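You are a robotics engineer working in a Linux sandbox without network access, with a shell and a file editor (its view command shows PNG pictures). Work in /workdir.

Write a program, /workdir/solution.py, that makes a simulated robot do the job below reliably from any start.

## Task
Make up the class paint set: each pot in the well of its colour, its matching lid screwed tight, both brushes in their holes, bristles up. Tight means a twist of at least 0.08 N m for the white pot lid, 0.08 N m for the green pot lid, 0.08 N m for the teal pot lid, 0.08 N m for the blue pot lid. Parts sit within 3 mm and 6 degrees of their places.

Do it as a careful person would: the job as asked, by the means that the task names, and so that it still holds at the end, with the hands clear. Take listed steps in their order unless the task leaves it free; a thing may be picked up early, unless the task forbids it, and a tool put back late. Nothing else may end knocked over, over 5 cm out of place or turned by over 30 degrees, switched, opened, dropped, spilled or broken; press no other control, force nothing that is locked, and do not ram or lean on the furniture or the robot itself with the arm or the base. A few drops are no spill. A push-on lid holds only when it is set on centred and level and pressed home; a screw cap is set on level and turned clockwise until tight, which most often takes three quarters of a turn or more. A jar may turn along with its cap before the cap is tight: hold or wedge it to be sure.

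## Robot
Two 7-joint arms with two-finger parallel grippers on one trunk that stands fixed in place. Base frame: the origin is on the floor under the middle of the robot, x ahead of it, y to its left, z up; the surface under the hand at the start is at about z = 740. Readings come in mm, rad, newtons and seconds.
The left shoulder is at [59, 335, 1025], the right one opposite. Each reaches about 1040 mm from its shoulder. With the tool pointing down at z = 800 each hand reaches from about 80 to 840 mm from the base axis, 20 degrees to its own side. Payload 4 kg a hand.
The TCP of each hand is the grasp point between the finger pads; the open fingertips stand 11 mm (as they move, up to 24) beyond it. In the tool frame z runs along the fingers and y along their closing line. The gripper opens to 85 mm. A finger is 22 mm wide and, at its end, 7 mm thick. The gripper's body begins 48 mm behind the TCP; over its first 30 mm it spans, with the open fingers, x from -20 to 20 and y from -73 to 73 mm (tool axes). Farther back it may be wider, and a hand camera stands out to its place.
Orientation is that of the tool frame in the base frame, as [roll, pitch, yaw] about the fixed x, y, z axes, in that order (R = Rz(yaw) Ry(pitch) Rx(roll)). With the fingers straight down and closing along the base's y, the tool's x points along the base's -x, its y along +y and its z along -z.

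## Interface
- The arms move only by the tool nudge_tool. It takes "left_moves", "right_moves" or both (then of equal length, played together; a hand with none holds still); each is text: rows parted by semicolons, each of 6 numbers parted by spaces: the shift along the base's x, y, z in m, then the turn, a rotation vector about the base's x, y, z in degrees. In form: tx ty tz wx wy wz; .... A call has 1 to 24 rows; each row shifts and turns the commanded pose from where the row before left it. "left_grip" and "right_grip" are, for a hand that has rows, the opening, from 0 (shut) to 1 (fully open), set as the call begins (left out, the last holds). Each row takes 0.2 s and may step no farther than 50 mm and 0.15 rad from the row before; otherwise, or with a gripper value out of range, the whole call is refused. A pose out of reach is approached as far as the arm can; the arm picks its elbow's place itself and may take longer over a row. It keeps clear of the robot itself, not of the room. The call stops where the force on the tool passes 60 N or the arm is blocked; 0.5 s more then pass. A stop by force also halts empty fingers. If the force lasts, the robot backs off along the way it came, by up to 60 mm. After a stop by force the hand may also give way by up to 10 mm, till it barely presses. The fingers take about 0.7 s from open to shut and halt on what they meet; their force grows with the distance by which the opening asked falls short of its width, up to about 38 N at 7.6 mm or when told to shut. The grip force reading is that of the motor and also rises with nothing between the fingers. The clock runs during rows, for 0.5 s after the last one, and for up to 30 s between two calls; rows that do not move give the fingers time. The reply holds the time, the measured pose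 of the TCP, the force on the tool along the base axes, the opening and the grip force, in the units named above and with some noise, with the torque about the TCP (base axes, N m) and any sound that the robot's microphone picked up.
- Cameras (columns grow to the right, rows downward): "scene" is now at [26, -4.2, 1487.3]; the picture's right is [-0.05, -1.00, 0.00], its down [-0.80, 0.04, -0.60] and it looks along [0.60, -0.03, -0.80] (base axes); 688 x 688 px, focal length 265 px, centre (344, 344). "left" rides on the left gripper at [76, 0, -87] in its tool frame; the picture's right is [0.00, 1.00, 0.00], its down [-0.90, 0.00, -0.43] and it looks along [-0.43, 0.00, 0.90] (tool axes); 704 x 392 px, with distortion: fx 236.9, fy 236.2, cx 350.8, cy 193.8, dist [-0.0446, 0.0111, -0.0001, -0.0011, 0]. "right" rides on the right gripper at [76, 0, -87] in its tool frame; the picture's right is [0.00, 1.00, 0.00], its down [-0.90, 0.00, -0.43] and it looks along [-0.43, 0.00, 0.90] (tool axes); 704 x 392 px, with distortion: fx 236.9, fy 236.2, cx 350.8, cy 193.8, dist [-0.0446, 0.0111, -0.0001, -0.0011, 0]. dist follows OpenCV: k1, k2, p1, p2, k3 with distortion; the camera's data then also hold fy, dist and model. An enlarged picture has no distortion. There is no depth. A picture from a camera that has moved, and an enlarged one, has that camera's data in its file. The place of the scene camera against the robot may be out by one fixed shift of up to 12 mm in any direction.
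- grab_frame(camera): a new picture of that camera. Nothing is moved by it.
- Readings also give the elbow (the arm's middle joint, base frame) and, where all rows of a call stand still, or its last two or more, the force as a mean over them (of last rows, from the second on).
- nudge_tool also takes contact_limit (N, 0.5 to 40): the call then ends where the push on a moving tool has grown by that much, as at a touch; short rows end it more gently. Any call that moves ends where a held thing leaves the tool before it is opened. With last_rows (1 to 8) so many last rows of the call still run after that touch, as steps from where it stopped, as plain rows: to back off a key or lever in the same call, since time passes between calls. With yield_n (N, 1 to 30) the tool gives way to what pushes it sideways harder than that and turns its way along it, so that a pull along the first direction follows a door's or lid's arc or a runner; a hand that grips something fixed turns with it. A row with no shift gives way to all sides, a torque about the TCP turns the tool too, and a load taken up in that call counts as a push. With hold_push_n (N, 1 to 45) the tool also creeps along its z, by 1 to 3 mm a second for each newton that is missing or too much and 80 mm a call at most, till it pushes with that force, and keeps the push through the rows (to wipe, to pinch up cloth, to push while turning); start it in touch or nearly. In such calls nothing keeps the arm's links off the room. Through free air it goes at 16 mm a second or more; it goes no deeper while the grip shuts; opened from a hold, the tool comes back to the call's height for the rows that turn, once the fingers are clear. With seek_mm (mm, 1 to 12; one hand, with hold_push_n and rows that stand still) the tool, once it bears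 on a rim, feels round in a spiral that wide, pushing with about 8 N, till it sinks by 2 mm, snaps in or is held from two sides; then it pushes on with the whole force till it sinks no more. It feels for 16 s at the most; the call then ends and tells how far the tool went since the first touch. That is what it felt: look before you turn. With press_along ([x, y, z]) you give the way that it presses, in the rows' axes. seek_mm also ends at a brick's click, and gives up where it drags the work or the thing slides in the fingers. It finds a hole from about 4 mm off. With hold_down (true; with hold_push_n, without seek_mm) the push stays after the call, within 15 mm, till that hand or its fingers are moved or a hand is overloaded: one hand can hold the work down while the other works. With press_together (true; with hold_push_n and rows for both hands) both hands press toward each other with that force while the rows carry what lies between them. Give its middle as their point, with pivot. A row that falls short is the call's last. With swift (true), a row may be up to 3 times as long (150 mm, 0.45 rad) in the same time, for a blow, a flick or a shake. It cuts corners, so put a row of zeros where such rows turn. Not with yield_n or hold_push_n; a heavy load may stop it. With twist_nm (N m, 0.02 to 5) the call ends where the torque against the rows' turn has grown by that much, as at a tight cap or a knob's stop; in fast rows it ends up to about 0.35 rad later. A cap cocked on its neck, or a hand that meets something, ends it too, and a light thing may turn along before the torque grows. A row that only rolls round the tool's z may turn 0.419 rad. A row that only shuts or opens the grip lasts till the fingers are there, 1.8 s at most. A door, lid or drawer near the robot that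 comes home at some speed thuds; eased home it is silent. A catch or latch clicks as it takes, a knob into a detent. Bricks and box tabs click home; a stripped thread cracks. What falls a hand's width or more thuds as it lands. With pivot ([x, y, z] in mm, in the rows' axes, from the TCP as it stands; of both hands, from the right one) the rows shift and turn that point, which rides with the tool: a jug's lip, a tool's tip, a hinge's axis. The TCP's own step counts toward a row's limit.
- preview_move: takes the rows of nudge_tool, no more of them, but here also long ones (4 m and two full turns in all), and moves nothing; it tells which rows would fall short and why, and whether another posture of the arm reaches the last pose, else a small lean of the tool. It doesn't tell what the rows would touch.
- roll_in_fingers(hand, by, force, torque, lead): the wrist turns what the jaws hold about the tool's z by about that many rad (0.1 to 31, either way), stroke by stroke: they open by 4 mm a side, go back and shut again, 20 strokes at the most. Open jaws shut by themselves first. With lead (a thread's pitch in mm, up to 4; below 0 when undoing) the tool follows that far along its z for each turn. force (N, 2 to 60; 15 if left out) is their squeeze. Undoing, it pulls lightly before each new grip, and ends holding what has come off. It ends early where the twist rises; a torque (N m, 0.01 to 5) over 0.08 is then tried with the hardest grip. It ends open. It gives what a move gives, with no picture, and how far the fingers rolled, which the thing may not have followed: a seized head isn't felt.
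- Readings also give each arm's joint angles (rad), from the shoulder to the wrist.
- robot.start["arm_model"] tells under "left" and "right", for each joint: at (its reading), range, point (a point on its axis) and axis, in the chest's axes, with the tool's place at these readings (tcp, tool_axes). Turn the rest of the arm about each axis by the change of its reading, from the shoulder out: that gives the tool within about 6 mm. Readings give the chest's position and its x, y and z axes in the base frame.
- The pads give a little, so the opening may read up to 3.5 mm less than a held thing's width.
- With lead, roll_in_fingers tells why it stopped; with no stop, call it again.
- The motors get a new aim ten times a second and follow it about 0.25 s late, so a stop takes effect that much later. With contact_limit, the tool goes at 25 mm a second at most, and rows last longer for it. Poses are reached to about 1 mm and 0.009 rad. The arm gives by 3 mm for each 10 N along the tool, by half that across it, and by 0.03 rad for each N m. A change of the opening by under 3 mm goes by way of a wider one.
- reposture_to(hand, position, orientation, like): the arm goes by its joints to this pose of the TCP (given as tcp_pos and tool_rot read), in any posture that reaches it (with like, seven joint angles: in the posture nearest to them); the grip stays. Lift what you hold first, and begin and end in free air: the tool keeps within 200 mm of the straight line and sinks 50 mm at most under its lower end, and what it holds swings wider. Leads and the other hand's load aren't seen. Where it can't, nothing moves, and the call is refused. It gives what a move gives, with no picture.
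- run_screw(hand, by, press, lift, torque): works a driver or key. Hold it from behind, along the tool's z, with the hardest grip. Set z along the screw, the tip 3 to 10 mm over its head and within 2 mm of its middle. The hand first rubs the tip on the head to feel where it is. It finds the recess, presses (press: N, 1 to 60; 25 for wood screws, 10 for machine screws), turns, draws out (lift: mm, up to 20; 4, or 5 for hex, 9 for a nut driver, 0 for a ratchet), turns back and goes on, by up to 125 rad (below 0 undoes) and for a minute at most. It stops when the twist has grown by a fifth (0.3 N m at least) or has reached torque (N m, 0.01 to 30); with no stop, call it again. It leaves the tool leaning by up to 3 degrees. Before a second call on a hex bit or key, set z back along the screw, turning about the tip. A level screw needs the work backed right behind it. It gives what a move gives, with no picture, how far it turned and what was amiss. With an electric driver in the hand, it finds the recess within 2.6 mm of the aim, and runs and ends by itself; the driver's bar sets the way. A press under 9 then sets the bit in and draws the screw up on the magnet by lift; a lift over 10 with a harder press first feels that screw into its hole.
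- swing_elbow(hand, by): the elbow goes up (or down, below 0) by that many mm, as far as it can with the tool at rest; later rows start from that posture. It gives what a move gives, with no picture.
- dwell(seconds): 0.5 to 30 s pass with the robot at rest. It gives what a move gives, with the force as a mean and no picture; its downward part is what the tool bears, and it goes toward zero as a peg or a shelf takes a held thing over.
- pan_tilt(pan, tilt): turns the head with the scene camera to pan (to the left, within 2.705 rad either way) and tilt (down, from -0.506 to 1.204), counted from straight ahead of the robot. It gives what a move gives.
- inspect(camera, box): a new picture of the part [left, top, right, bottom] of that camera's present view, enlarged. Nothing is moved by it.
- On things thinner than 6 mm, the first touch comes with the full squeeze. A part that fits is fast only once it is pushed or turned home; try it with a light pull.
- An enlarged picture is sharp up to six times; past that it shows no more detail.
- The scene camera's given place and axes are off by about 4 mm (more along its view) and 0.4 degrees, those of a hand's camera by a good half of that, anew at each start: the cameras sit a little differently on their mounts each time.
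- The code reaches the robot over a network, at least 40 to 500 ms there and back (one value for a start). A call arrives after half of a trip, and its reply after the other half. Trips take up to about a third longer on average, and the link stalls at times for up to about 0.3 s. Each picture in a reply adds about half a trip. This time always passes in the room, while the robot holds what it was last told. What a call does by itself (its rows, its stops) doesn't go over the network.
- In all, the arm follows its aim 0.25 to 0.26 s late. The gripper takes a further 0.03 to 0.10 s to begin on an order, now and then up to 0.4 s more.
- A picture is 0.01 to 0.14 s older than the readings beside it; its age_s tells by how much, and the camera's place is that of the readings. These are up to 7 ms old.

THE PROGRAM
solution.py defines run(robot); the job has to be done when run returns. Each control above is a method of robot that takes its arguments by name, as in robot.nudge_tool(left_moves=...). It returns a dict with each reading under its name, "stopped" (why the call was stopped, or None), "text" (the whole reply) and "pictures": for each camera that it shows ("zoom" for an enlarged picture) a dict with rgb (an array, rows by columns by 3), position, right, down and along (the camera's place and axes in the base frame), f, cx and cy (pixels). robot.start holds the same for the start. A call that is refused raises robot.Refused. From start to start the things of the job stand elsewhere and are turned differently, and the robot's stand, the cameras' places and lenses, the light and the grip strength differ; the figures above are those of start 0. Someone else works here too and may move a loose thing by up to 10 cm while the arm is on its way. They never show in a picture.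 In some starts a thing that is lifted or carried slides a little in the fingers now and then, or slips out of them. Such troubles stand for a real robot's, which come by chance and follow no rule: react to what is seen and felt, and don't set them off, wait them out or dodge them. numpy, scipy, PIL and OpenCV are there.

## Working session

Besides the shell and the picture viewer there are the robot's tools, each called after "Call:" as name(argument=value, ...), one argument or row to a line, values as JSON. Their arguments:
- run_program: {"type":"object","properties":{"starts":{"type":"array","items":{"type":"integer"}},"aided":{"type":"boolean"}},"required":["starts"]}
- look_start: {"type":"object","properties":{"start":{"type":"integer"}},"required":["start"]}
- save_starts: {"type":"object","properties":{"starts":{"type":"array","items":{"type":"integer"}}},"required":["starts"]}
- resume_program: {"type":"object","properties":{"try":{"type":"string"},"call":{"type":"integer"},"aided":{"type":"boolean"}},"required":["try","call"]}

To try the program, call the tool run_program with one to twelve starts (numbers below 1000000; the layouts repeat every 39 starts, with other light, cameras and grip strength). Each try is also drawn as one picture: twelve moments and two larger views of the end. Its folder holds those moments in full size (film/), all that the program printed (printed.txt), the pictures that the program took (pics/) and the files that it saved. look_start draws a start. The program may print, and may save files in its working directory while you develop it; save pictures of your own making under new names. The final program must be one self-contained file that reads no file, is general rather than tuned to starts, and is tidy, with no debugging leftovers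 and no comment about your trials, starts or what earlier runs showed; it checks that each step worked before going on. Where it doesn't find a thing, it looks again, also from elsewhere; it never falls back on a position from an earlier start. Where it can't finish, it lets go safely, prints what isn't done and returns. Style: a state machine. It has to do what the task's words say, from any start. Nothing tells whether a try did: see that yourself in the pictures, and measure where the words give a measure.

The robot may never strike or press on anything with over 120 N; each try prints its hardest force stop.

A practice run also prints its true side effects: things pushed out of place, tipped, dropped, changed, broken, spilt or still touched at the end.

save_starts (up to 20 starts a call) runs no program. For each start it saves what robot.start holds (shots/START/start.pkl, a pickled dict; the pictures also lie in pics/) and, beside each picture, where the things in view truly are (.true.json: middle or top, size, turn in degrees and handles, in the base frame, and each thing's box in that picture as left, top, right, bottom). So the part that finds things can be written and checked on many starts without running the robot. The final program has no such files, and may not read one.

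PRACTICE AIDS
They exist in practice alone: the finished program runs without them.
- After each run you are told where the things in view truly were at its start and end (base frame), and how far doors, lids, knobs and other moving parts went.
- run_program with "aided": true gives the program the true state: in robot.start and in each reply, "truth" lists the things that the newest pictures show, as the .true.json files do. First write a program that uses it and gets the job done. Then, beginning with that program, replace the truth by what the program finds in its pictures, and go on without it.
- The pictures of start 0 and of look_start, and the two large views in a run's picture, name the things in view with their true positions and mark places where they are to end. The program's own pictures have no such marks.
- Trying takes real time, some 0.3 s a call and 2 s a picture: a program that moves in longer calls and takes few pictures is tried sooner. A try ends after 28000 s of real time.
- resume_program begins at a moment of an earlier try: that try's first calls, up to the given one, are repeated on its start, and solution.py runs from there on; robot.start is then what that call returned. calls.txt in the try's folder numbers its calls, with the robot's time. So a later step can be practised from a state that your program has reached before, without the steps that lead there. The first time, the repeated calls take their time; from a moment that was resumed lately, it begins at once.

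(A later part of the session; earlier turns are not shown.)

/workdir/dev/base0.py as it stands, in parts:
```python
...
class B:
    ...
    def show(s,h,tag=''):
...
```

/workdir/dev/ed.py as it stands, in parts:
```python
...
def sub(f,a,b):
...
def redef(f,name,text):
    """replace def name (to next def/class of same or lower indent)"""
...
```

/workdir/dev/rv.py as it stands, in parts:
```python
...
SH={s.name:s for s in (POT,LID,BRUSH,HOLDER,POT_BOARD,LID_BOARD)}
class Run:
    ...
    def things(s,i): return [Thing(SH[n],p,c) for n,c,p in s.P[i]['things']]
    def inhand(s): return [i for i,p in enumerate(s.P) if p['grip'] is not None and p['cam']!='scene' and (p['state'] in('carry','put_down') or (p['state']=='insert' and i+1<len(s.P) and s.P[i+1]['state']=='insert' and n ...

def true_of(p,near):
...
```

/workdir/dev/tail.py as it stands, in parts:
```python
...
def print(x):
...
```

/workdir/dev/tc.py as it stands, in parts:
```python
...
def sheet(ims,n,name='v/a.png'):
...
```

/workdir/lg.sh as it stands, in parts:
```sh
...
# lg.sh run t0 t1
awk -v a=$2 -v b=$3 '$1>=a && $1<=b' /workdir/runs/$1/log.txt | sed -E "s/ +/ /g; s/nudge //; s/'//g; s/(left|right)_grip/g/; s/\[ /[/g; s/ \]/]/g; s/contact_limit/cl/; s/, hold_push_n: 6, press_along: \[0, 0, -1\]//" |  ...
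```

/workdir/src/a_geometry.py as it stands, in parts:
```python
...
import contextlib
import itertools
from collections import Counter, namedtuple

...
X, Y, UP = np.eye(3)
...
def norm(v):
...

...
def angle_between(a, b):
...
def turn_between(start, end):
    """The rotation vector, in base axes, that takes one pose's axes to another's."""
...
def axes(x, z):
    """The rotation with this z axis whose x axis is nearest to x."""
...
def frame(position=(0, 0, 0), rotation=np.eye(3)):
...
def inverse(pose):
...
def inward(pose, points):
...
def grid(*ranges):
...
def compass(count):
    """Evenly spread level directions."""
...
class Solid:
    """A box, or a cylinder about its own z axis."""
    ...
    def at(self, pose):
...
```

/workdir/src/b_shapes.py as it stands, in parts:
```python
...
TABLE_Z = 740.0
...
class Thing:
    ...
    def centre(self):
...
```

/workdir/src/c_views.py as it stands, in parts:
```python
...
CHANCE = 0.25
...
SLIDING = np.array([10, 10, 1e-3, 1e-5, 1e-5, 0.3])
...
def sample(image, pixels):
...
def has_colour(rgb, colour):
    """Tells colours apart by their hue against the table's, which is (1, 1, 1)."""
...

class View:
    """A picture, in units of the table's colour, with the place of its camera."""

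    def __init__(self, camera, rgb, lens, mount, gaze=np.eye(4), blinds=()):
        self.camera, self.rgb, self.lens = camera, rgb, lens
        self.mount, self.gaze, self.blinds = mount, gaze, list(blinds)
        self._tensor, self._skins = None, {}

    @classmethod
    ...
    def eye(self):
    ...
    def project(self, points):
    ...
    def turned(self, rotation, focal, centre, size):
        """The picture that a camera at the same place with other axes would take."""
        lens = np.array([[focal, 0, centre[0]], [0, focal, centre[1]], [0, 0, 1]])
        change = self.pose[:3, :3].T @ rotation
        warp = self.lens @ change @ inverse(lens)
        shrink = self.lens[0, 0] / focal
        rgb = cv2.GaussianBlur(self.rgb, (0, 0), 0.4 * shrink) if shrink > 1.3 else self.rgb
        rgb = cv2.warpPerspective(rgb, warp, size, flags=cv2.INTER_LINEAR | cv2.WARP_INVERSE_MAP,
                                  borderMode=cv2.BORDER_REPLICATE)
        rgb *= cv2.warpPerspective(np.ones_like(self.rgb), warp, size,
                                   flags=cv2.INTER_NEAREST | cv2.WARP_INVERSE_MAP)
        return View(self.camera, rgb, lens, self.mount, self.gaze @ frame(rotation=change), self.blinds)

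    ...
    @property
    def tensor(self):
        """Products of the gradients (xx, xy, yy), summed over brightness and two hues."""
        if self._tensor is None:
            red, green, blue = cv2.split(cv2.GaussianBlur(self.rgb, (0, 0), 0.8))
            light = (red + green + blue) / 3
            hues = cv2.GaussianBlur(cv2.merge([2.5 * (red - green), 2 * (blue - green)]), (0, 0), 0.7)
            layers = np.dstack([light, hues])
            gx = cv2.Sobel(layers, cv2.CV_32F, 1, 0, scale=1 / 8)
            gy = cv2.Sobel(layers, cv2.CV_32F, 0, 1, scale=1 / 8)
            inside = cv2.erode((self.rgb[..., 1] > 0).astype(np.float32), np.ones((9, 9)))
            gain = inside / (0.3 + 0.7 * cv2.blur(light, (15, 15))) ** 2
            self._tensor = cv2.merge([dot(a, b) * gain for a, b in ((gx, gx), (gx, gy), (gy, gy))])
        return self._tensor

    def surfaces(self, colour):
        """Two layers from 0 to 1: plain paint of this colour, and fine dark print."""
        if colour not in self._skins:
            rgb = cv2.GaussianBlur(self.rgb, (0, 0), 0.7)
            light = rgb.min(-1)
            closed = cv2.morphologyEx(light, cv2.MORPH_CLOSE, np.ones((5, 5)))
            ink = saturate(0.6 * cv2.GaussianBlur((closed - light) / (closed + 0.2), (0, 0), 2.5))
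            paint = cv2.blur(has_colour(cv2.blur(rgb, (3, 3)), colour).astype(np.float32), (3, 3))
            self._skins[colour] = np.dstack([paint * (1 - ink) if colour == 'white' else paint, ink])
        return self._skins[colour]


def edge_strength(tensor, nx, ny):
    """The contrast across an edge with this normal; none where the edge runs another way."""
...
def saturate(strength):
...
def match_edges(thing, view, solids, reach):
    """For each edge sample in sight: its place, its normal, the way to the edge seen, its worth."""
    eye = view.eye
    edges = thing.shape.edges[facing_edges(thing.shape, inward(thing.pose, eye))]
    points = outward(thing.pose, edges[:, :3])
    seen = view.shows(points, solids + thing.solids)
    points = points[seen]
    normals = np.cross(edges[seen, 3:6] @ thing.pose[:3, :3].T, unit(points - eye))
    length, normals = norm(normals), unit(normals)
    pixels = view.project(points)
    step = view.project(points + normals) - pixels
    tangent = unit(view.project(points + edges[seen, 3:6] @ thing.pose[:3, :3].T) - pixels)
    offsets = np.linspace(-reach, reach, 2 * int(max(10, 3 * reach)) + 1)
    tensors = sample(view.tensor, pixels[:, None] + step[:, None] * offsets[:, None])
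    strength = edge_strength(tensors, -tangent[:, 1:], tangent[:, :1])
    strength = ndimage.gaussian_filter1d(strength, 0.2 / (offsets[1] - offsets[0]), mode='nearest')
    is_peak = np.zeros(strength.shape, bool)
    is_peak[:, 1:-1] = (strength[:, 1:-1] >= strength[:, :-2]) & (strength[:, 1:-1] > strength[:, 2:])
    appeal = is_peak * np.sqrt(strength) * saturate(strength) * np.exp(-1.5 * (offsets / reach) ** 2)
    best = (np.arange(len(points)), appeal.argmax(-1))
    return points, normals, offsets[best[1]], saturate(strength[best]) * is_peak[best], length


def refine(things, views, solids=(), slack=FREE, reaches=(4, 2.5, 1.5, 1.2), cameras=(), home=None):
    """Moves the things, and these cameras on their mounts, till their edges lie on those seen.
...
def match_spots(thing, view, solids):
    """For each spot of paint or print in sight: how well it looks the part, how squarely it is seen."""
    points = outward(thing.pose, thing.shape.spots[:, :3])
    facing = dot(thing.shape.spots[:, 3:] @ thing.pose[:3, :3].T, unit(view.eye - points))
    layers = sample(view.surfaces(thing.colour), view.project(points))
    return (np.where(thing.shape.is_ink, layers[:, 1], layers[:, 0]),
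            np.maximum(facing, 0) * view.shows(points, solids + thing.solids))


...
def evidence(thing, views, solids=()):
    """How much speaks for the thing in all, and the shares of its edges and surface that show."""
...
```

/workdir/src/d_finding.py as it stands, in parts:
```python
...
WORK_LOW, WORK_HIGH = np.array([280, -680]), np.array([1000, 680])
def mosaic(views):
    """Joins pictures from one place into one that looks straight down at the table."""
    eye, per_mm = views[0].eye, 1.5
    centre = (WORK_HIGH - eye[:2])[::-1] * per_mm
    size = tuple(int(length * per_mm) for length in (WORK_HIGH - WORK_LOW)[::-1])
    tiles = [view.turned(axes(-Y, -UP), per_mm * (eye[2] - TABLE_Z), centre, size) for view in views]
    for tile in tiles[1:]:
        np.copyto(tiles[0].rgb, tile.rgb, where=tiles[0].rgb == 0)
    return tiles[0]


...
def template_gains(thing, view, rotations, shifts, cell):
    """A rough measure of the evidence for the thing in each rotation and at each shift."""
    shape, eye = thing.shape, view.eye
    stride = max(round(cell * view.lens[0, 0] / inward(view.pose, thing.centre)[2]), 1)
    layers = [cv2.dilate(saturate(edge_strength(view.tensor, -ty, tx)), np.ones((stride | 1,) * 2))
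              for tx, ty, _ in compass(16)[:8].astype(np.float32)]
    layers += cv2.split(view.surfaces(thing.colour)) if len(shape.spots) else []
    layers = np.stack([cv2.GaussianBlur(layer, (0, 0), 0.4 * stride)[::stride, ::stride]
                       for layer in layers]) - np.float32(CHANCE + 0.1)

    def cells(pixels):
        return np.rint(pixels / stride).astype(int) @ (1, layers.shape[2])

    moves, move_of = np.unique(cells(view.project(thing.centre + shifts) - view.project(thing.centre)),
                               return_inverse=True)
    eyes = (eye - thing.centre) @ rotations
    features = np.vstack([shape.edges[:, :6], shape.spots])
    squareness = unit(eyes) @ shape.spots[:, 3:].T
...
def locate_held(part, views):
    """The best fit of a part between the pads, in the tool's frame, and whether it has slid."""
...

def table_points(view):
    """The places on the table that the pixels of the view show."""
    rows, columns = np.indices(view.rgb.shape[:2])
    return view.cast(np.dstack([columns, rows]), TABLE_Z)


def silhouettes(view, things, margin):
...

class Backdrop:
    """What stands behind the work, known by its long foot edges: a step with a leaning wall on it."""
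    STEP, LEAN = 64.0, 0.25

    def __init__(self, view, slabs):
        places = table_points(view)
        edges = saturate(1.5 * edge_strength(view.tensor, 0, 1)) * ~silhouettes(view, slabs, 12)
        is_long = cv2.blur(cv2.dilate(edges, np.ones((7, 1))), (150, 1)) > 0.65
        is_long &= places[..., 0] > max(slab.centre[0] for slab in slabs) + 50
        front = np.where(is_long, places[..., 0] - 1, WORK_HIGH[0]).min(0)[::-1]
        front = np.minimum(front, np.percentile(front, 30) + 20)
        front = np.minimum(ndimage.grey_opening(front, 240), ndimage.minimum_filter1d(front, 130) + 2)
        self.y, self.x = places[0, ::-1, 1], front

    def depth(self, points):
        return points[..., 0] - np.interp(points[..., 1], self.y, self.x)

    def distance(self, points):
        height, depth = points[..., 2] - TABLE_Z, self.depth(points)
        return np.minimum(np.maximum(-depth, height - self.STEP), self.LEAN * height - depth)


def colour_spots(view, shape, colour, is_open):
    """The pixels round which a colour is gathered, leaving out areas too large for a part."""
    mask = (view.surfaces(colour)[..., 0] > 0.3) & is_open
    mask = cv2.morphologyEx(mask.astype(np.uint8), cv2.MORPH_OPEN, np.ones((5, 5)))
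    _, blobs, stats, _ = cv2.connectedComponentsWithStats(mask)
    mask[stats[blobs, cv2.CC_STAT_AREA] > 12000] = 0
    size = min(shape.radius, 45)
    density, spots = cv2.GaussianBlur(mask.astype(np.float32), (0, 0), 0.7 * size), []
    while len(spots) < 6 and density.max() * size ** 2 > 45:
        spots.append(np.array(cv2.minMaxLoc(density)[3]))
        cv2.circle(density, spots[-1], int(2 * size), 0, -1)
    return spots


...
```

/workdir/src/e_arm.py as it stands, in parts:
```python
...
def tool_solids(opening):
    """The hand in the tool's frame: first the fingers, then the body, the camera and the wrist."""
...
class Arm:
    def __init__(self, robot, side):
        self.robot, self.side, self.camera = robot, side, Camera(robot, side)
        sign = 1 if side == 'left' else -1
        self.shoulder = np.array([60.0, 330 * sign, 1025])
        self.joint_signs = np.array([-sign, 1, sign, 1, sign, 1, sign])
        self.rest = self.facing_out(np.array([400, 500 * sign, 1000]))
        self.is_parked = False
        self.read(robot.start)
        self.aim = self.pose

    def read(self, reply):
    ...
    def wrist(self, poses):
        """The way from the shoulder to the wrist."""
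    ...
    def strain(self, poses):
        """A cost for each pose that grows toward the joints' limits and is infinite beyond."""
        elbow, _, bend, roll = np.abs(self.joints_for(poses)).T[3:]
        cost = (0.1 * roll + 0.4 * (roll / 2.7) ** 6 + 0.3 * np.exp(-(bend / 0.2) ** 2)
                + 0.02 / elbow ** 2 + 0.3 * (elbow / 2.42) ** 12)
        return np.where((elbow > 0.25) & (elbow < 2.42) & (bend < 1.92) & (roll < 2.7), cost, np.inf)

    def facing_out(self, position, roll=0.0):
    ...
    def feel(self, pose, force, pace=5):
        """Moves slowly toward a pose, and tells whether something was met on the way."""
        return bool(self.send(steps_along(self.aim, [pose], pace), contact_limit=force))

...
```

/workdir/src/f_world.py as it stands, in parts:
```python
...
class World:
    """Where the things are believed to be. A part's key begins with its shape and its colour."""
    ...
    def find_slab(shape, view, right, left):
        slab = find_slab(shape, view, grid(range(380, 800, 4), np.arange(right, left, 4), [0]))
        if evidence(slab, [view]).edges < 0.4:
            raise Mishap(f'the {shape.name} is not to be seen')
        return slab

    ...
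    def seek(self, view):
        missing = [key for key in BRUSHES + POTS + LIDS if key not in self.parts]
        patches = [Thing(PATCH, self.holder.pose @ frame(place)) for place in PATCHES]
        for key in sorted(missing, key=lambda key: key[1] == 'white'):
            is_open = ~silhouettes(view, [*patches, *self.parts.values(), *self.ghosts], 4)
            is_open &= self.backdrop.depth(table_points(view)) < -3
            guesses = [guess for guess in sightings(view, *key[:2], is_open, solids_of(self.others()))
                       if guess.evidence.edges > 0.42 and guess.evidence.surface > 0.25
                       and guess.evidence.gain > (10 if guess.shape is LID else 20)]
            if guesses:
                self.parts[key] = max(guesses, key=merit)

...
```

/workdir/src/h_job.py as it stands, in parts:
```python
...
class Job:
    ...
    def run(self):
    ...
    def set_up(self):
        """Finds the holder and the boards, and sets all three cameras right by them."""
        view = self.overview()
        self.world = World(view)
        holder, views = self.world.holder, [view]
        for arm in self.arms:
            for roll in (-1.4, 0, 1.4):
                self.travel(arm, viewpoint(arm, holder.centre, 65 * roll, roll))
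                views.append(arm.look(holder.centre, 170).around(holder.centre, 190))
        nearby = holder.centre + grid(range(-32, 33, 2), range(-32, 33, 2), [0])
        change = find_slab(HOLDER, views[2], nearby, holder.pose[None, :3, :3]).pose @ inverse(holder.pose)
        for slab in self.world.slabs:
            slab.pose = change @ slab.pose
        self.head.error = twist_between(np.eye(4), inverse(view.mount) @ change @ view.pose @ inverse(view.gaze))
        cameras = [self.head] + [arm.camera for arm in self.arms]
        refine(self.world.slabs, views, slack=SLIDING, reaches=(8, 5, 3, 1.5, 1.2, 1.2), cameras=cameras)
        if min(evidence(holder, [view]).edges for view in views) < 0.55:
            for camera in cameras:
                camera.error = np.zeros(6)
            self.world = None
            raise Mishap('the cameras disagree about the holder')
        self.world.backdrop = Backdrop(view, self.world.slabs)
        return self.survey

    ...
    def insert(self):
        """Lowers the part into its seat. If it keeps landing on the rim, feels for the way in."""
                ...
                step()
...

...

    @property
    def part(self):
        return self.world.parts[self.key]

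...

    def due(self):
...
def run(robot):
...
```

View /workdir/v/a.png

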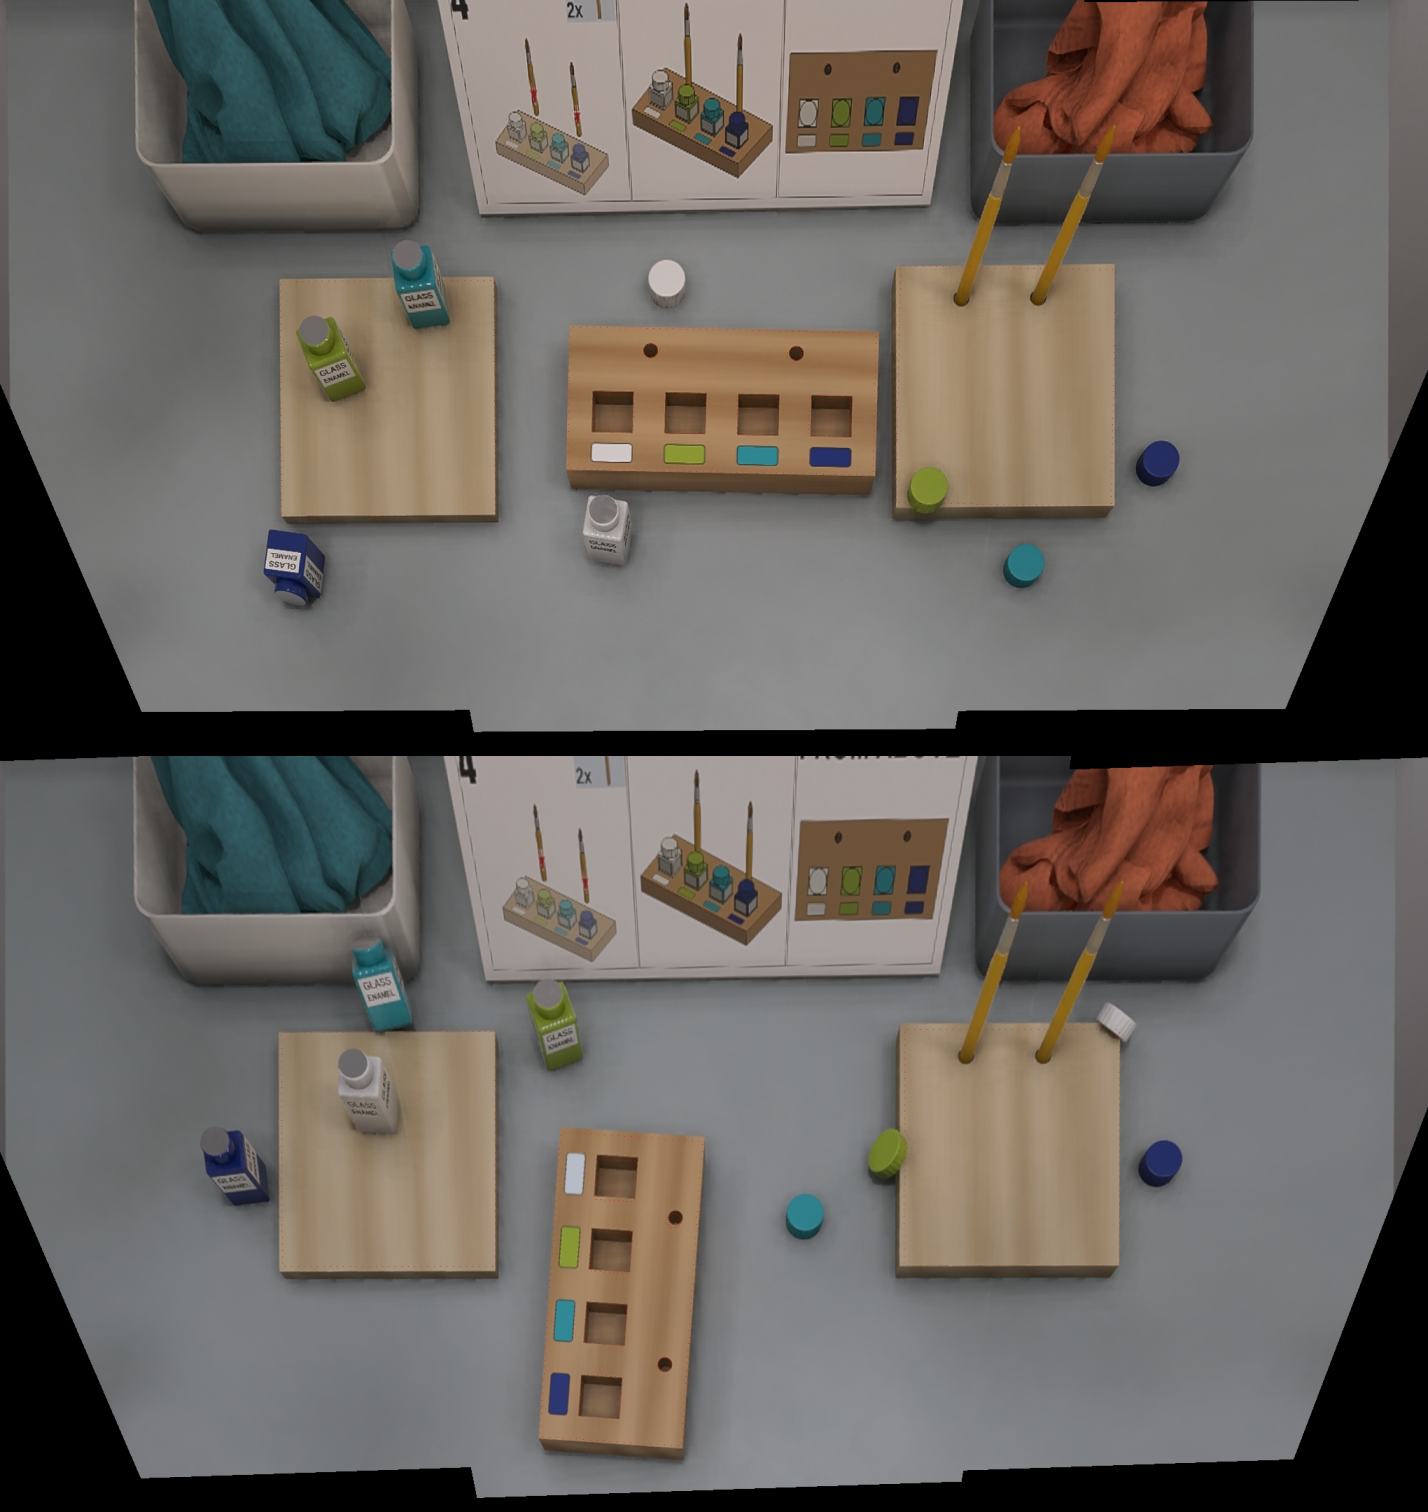

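```bash
cd /workdir
python - <<'E'
import sys;sys.path.insert(0,'dev')
from ed import *
sub('a',"import itertools\n","import functools\nimport itertools\n")
sub('c',"""        rgb *= cv2.warpPerspective(np.ones_like(self.rgb), warp, size,
                                   flags=cv2.INTER_NEAREST | cv2.WARP_INVERSE_MAP)
""","""        rgb *= cv2.warpPerspective(np.ones(self.rgb.shape[:2], np.uint8), warp, size,
                                   flags=cv2.INTER_NEAREST | cv2.WARP_INVERSE_MAP)[..., None]
""")
sub('c',"self._tensor, self._skins = None, {}","self._paint = None, None")
sub('c',"""    @property
    def tensor(self):""","""    @functools.cached_property
    def tensor(self):""")
redef('c','tensor','''
    def tensor(self):
        return in_strips(gradient_tensor, self.rgb)

    @functools.cached_property
    def ink(self):
        return in_strips(fine_print, self.rgb)
''')
redef('c','surfaces','''
    def paint(self, colour):
        """Where the picture shows plain paint of this colour, from 0 to 1."""
        if self._paint[0] != colour:
            paint = in_strips(functools.partial(colour_mask, colour=colour), self.rgb)
            self._paint = colour, paint * (1 - self.ink) if colour == 'white' else paint
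        return self._paint[1]
''')
sub('c','''class View:''','''def colour_mask(rgb, colour):
    return cv2.blur(has_colour(cv2.GaussianBlur(rgb, (0, 0), 1.1), colour).astype(np.float32), (3, 3))


def fine_print(rgb):
    """Where thin dark strokes are gathered, from 0 to 1."""
    light = functools.reduce(np.minimum, cv2.split(cv2.GaussianBlur(rgb, (0, 0), 0.7)))
    closed = cv2.morphologyEx(light, cv2.MORPH_CLOSE, np.ones((5, 5)))
    return saturate(0.6 * cv2.GaussianBlur((closed - light) / (closed + 0.2), (0, 0), 2.5))


def gradient_tensor(rgb):
    """Products of the gradients (xx, xy, yy), summed over brightness and two hues."""
    red, green, blue = cv2.split(cv2.GaussianBlur(rgb, (0, 0), 0.8))
    light = (red + green + blue) / 3
    layers = [light] + [cv2.GaussianBlur(hue, (0, 0), 0.7) for hue in (2.5 * (red - green), 2 * (blue - green))]
    gx, gy = ([cv2.Sobel(layer, cv2.CV_32F, dx, 1 - dx, scale=1 / 8) for layer in layers] for dx in (1, 0))
    inside = cv2.erode((rgb[..., 1] > 0).astype(np.float32), np.ones((9, 9)))
    gain = inside / (0.3 + 0.7 * cv2.blur(light, (15, 15))) ** 2
    return cv2.merge([sum(map(np.multiply, a, b)) * gain for a, b in ((gx, gx), (gx, gy), (gy, gy))])


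def in_strips(image_filter, image, height=240, margin=16):
    """Applies a local filter strip by strip, to spare memory."""
    return np.vstack([image_filter(image[max(top - margin, 0):top + height + margin])[min(top, margin):][:height]
                      for top in range(0, len(image), height)])


class View:''')
sub('c',"""    layers = sample(view.surfaces(thing.colour), view.project(points))
    return (np.where(thing.shape.is_ink, layers[:, 1], layers[:, 0]),""","""    pixels = view.project(points)
    return (np.where(thing.shape.is_ink, sample(view.ink, pixels), sample(view.paint(thing.colour), pixels)),""")
sub('d',"""    layers = [cv2.dilate(saturate(edge_strength(view.tensor, -ty, tx)), np.ones((stride | 1,) * 2))
              for tx, ty, _ in compass(16)[:8].astype(np.float32)]
    layers += cv2.split(view.surfaces(thing.colour)) if len(shape.spots) else []
    layers = np.stack([cv2.GaussianBlur(layer, (0, 0), 0.4 * stride)[::stride, ::stride]
                       for layer in layers]) - np.float32(CHANCE + 0.1)
""","""    edges = (cv2.dilate(saturate(edge_strength(view.tensor, -ty, tx)), np.ones((stride | 1,) * 2))
             for tx, ty, _ in compass(16)[:8].astype(np.float32))
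    surfaces = [view.paint(thing.colour), view.ink] if len(shape.spots) else []
    layers = np.stack([cv2.GaussianBlur(layer, (0, 0), 0.4 * stride)[::stride, ::stride] - (CHANCE + 0.1)
                       for layer in itertools.chain(edges, surfaces)])
""")
sub('d',"view.surfaces(colour)[..., 0] > 0.3","view.paint(colour) > 0.3")
sub('d',"""    tiles = [view.turned(axes(-Y, -UP), per_mm * (eye[2] - TABLE_Z), centre, size) for view in views]
    for tile in tiles[1:]:
        np.copyto(tiles[0].rgb, tile.rgb, where=tiles[0].rgb == 0)
    return tiles[0]
""","""    straight_down = axes(-Y, -UP), per_mm * (eye[2] - TABLE_Z), centre, size
    whole = views[0].turned(*straight_down)
    for view in views[1:]:
        np.copyto(whole.rgb, view.turned(*straight_down).rgb, where=whole.rgb == 0)
    return whole
""")
redef('d','table_points','')
redef('d','Backdrop','''
class Backdrop:
    """What stands behind the work, known by its long foot edges: a step with a leaning wall on it."""
    STEP, LEAN = 64.0, 0.25

    def __init__(self, view, slabs):
        x = np.arange(max(slab.centre[0] for slab in slabs) + 50, WORK_HIGH[0], 2 / 3)
        self.y = np.arange(WORK_LOW[1], WORK_HIGH[1], 2)
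        edges = saturate(1.5 * edge_strength(view.tensor, 0, 1)) * ~silhouettes(view, slabs, 12)
        edges = sample(edges, view.project(grid(x, self.y, [TABLE_Z])).reshape(len(x), -1, 2))
        is_long = cv2.blur(cv2.dilate(edges, np.ones((7, 1))), (50, 1)) > 0.65
        front = np.where(is_long, x[:, None] - 1, WORK_HIGH[0]).min(0)
        front = np.minimum(front, np.percentile(front, 30) + 20)
        self.x = np.minimum(ndimage.grey_opening(front, 80), ndimage.minimum_filter1d(front, 43) + 2)

    def distance(self, points):
        height, depth = points[..., 2] - TABLE_Z, points[..., 0] - np.interp(points[..., 1], self.y, self.x)
        return np.minimum(np.maximum(-depth, height - self.STEP), self.LEAN * height - depth)

    def foreground(self, view):
        """The pixels of a view from above that show the table in front of it."""
        foot = view.project(np.stack([self.x - 3, self.y, np.full(len(self.y), TABLE_Z)], -1))[::-1]
        rows, columns = np.indices(view.rgb.shape[:2], sparse=True)
        return rows > np.interp(columns, *foot.T)
''')
sub('f',"self.backdrop.depth(table_points(view)) < -3","self.backdrop.foreground(view)")
sub('f',"""        if evidence(slab, [view]).edges < 0.4:
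""","""        scaled = slab.at(slab.pose)
        refine([scaled], [view], slack=SLIDING + (0, 0, 10, 0.01, 0.01, 0), reaches=(6, 4, 2.5, 1.5))
        if evidence(scaled, [view]).edges < 0.45:
""")
E
cat > dev/t14.py <<'E'
exec(open('dev/rv.py').read())
import resource
def mem(s): print(s,resource.getrusage(0).ru_maxrss//1024,'MB',round(time.process_time(),1),end='; ')
mem('import')
for n in ('012_start2','012_start20'):
    r=Run(n);mem('run')
    m=mosaic([r.view(i) for i in range(3)]);mem('mosaic')
    m.tensor;mem('tensor')
    w=World(m);mem('world');print(w.backdrop.x[100:-100:40])
    w.seek(m);mem('seek');print(len(w.parts))
    del m
E
python dev/t14.py
```

```text
import 84 MB 0.7; run 106 MB 0.8; mosaic 184 MB 1.2; tensor 221 MB 1.3; world 242 MB 7.4; [784.2  781.53 781.53 795.53 795.53 794.2  789.53 786.2  784.86 784.86 774.86 773.53]
seek 249 MB 35.3; 10
run 249 MB 35.4; mosaic 249 MB 35.7; tensor 249 MB 35.8; world 268 MB 40.5; [781.87 779.2  780.54 781.87 781.87 781.2  781.2  780.54 781.2  783.87 778.54 775.87]
seek 270 MB 67.0; 10
```

```bash
cd /workdir && cat > dev/t15.py <<'E'
exec(open('dev/rv.py').read())
import cProfile,pstats
r=Run('012_start2');m=mosaic([r.view(i) for i in range(3)]);w=World(m)
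cProfile.run('w.seek(m)','/tmp/p');pstats.Stats('/tmp/p').sort_stats('tottime').print_stats(9)
E
python dev/t15.py | tail -16 | cut -c1-130; grep -n -B9 -A1 "cannot get there" runs/012_start21/log.txt | head -14 | cut -c1-330 | sed -E 's/ +/ /g'
```

```text
   Ordered by: internal time
   List reduced from 285 to 9 due to restriction <9>

   ncalls  tottime  percall  cumtime  percall filename:lineno(function)
       66    5.110    0.077   14.051    0.213 src/d_finding.py:33(template_gains)
    41112    3.063    0.000    3.063    0.000 {method 'take' of 'numpy.ndarray' objects}
   152179    2.488    0.000    2.488    0.000 {method 'reduce' of 'numpy.ufunc' objects}
     1476    1.888    0.001    1.888    0.001 {GaussianBlur}
    32906    1.169    0.000    4.117    0.000 src/a_geometry.py:135(hides)
       66    0.779    0.012    0.779    0.012 {built-in method numpy._core._multiarray_umath.c_einsum}
    79022    0.679    0.000    0.679    0.000 src/a_geometry.py:95(inward)
     2648    0.560    0.000    0.608    0.000 src/c_views.py:170(edge_strength)
    64536    0.508    0.000    1.287    0.000 src/a_geometry.py:31(dot)


115- 275.0 STATE measure green pot pic 44
116- 285.1 #140 l nudge [391.1 422.3 961.3] F [ 0.5 -0.2 0. ] Mz -0.01 op 61.3 0.1 q [-0.3 0.2 -0.1 1.9 0. 1. -0. ] 
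117- 289.3 #143 l nudge [395.6 262.7 958.4] F [ 0.4 -0.3 -1. ] Mz -0.02 op 61.3 0.0 q [-0. 0.2 -0.3 1.9 0.1 1. -0.1] 
118- 289.3 measured green pot [442.96 345.02 757.65] [-0.98 -0.17 0.02]
119- 289.3 STATE pick green pot pic 46
120- 293.3 #145 l nudge [ 395.9 262.9 1000.4] F [ 0.5 1.1 -0.7] Mz 0.01 op 61.3 0.1 q [-0.1 0.1 -0.3 1.9 0. 1.1 -0. ] 
121- 298.0 #147 l nudge [400.7 500.3 998.5] F [ 0.1 0.4 -0.7] Mz 0.01 op 61.3 0.1 q [-0.4 0.2 0. 1.8 -0. 1.2 0. ] 
122- 299.2 #148 l repos [ 399.8 500.3 1000.2] F [-0.3 -0.5 0. ] Mz 0.0 op 61.3 0.1 q [-0.4 0.2 0. 1.8 -0. 1.2 0. ] 
123- 299.2 PREVIEW right hand would fall short row 9 (row 9: the arm would meet the other arm; short by 77.0 mm and 0.0 rad; another posture of the arm reaches the last pose)
124: 299.2 PRINT pick, green pot: the arm cannot get there
125- 299.2 STATE recover green pot pic 46
--
127- 299.2 STATE measure green pot pic 49
128- 311.2 #154 l nudge [389.2 448.1 960.5] F [ 0. -0.2 0.9] Mz 0.02 op 61.3 0.0 q [-0.4 0.2 -0. 1.9 0. 1. -0. ] 
```

```bash
cd /workdir && python - <<'E'
import sys;sys.path.insert(0,'dev')
from ed import *
sub('e',"""        return np.where((elbow > 0.25) & (elbow < 2.42) & (bend < 1.92) & (roll < 2.7), cost, np.inf)
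""","""        room = np.minimum(*map(self.other_arm.distance, (poses[..., :3, 3], self.shoulder + self.wrist(poses))))
        return np.where((elbow > 0.25) & (elbow < 2.42) & (bend < 1.92) & (roll < 2.7) & (room > 220), cost, np.inf)
""")
sub('e',"""        self.is_parked = False
        self.read(robot.start)""","""        near, far = np.array([self.shoulder, self.rest[:3, 3]]) * (1, -1, 1)
        self.other_arm = Solid(frame((near + far) / 2, axes(far - near, UP)), (norm(far - near) / 2, 0, 400))
        self.is_parked = False
        self.read(robot.start)""")
s=open('dev/rv.py').read().split('\n')
i=[i for i,l in enumerate(s) if 'def inhand' in l][0]
s[i]="    def inhand(s): return [i for i,p in enumerate(s.P[:-1]) if p['grip'] is not None and p['cam']!='scene' and s.P[i+1]['cam']=='scene' and s.P[i+1]['state']==p['state']]"
open('dev/rv.py','w').write('\n'.join(s))
E
cat > dev/t12.py <<'E'
exec(open('dev/rv.py').read())
E_=[]
for n in sys.argv[1:]:
  r=Run(n);I=r.inhand();print(n)
  for i in I:
    p=r.P[i];first=r.P[i-1]['grip'] is None
    if first: g0=inverse(p['last_grip'])
    t=true_of(p,(p['tool']@g0)[:3,3]);col,sh=p['key'].split()
    if t is None: continue
    c=inward(p['tool'],np.array(t['centre']))
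    part=Thing(SH[sh],g0,col)
    v=r.view(i+1);v.mount=inverse(p['tool'])@v.mount;v.blinds=tool_solids(p['opening'])
    h,sl=locate_held(part,[r.view(i,True),v])
    e=np.r_[h.centre-c,np.degrees(angle_between((p['tool']@h.pose)[:3,2],UP))-t['tilt']];E_.append((sh,e))
    if sl or abs(e).max()>2.2: print('*' if first else ' ',i,p['key'],p['state'],'SLID' if sl else '','err',e.round(1),'true',(c-g0[:3,3]).round(1),'rot',np.degrees(turn_between(g0,h.pose))[1].round(0),np.array(part.evidence)[:2],np.array(h.evidence)[:2])
    if sl: g0=h.pose
for sh in ('pot','lid','brush'):
    e=np.array([e for s,e in E_ if s==sh]);print(sh,len(e),e.mean(0),e.std(0))
E
python dev/t12.py 012_start{1,3,4,10,13,21,31} | sed 's/  */ /g'
```

```text
012_start1
 28 blue pot insert SLID err [ 0. 0.2 -0.4 -0.7] true [ 0.2 -0.4 4.4] rot -1.0 [34.27 0.41] [84.33 0.82]
012_start3
012_start4
* 67 white lid carry SLID err [ 0.5 -0.3 0.2 0.6] true [-0.8 0.2 1.5] rot -0.0 [32.27 0.49] [47.76 0.7 ]
 69 white lid insert SLID err [ 12.9 0. 52.6 -11.4] true [ -0. -0.1 -48.8] rot -6.0 [-10.4 0.11] [8.79 0.29]
 71 white lid carry SLID err [20. 0. 57.5 -9.9] true [-12.9 -0. -52.6] rot -1.0 [6.98 0.27] [21.5 0.48]
* 110 blue lid carry SLID err [-0.4 -0.4 0.7 -0.4] true [-0.8 0.2 0.9] rot -0.0 [44.48 0.77] [53.49 0.86]
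* 162 white lid carry SLID err [ 0.2 -0.1 -0.6 -1.4] true [-2.8 0.1 2.7] rot 1.0 [26.23 0.45] [64.45 0.81]
 164 white lid insert err [-0.3 0. -0.4 -2.9] true [ 0.5 -0. 0.5] rot -0.0 [32.25 0.61] [32.25 0.61]
012_start10
 48 teal pot insert SLID err [-0.2 -0.3 -0.4 0.2] true [0.4 0.4 4.1] rot -1.0 [57.53 0.51] [114.48 0.87]
* 85 white lid carry err [-0.5 0.6 1. 3.6] true [ 0.2 -0.4 -1.2] rot -0.0 [25.54 0.52] [25.54 0.52]
 87 white lid insert err [-0.4 -0.3 0.5 -3.6] true [ 0.1 0.5 -0.7] rot 0.0 [36.5 0.72] [36.5 0.72]
012_start13
 17 green pot insert SLID err [ 0.3 -0.3 0. -0.8] true [-2.3 -0.3 0.1] rot 0.0 [82.13 0.81] [92.49 0.89]
 54 blue pot put_down SLID err [-0.8 -0.9 1. 1. ] true [ 0. 0.3 -0.2] rot -1.0 [62.22 0.8 ] [71.35 0.83]
 68 blue pot insert SLID err [-0.5 0. 0.1 -0.6] true [-0.3 0.7 0.5] rot 1.0 [63.57 0.79] [71.99 0.83]
 86 teal lid insert SLID err [-0. 0.2 -0.3 2.2] true [-0.9 -0.1 1. ] rot 2.0 [54.92 0.71] [62.5 0.81]
* 146 white lid carry SLID err [ 0.3 -0.2 -0.1 -0.3] true [-3. 0.2 0.8] rot 0.0 [30.27 0.54] [52.87 0.75]
012_start21
012_start31
* 94 teal lid carry SLID err [-0.2 0.1 -0.4 0.6] true [ 0.2 -0. -0.8] rot -4.0 [42.15 0.69] [51.23 0.9 ]
 96 teal lid insert err [-0.1 -0.3 -0.4 -3.8] true [0.1 0.1 0.4] rot 0.0 [36.47 0.84] [36.47 0.84]
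pot 77 [-0.07 -0.13 -0.21 0.07] [0.44 0.38 0.47 0.52]
lid 68 [ 0.56 0.01 1.5 -0.4 ] [2.86 0.31 9.35 2.11]
brush 28 [ 0.43 0.16 -0.71 0.04] [0.47 0.36 0.36 0.4 ]
```

```bash
cd /workdir && cat > dev/show.py <<'E'
# show.py run i j k ... : raw pictures on a sheet
exec(open('dev/rv.py').read())
r=Run(sys.argv[1]);ims=[]
for i in map(int,sys.argv[2:]):
    im=cv2.imread(r.f[i]);im=cv2.resize(im,None,fx=300/im.shape[0],fy=300/im.shape[0],interpolation=cv2.INTER_AREA)
    cv2.putText(im,f"{i} {r.P[i]['state']} {r.P[i]['t']:.0f}",(5,18),0,.6,(0,0,255),2);ims.append(im)
sheet(ims,min(3,len(ims)))
E
python dev/show.py 012_start4 66 67 68 69 70 71; grep -n "pic 67" runs/012_start4/log.txt; awk '/STATE pick white lid pic 66/{f=1} f&&n++<30' runs/012_start4/log.txt | sed -E "s/ +/ /g; s/nudge //; s/'//g; s/(left|right)_grip/g/; s/\[ /[/g; s/ \]/]/g; s/contact_limit/cl/; s/ q \[[^]]*\]//" | cut -c1-170
```

```text
177: 398.4 STATE carry white lid pic 67
 381.3 STATE pick white lid pic 66
 389.9 #205 r [741.3 -122.2 824.6] F [0. 0.7 -0.6] Mz 0.0 op 85.2 0.2 
 392.5 #207 r {g: 0.51} [740.5 -122.2 824.9] F [-1.1 -0.1 -0.7] Mz 0.01 op 43.4 0.1 
 395.0 #208 r {cl: 4} [739.4 -122.5 785.2] F [0.6 0.2 -0.6] Mz 0.0 op 43.4 0.1 
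 395.0 approach fix [0.59 -0.32 -0.] err [-1.8 0.1 0.2 -0. -0.1 -0.] tool z [-0. 0. -1.] w 34
 396.7 #209 r {g: 0.0} [740.9 -122.7 787.] F [0. 1.7 1.7] Mz 0.01 op 34.0 19.6 
 398.4 #210 r [740. -122.3 811.2] F [-0.2 -0.3 -0.6] Mz -0.02 op 34.0 19.6 
 398.4 STATE carry white lid pic 67
 398.4 in hand SLID [-0.4 -0.1 1.7 -0.1 -0.3 0.1]
 405.9 #214 r [460.8 24.8 850.6] F [0.9 -0.2 -0.8] Mz -0.01 op 34.3 6.9 
 405.9 STATE insert white lid pic 69
 405.9 in hand SLID [12.8 -0. 3.9 0.1 -6.5 0.]
 405.9 STATE carry white lid pic 71
 405.9 in hand SLID [7.2 -0. 4.9 0. -1.5 0.]
 413.1 #220 r [443.7 10.4 855.2] F [0.3 0.3 -0.2] Mz 0.01 op 33.5 7.6 
 413.1 STATE insert white lid pic 73
 413.1 in hand [0.1 0.1 0. 0. 0. 0.]
 413.1 holder seen [0.1 0.3 0.1 0. 0. 0.] target [444.37 9.93 832.8] tool z [0.11 0.1 -0.99]
 416.7 #224 r [443.6 10. 849.4] F [0.3 -0.4 -0.1] Mz 0.0 op 33.5 6.7 
 418.0 #225 r [443.5 9.9 842.1] F [-0.4 -0.1 0.2] Mz 0.0 op 33.5 7.2 
 420.3 #226 r {cl: 3} [444.5 9.6 829.3] F [1. -0.3 -0.3] Mz 0.0 op 33.5 7.5 
 422.0 #227 r [444.7 9. 856.5] F [0. -0.2 -0.5] Mz -0.04 op 33.5 7.5 
 422.0 in hand SLID [7.7 0.2 3.2 0.1 2. 0.1]
 422.0 STATE carry white lid pic 78
 422.0 in hand [0. 0. 0. 0. -0. 0.]
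 429.3 #233 r [439.2 4.4 859.1] F [-0.5 0. -0.1] Mz 0.01 op 33.5 7.1 
 429.3 STATE insert white lid pic 80
 429.3 in hand SLID [7.3 -0.2 2.6 0.1 0.6 0.]
 429.3 STATE carry white lid pic 82
 429.3 in hand [0. -0.1 0. 0. -0. 0.]
```

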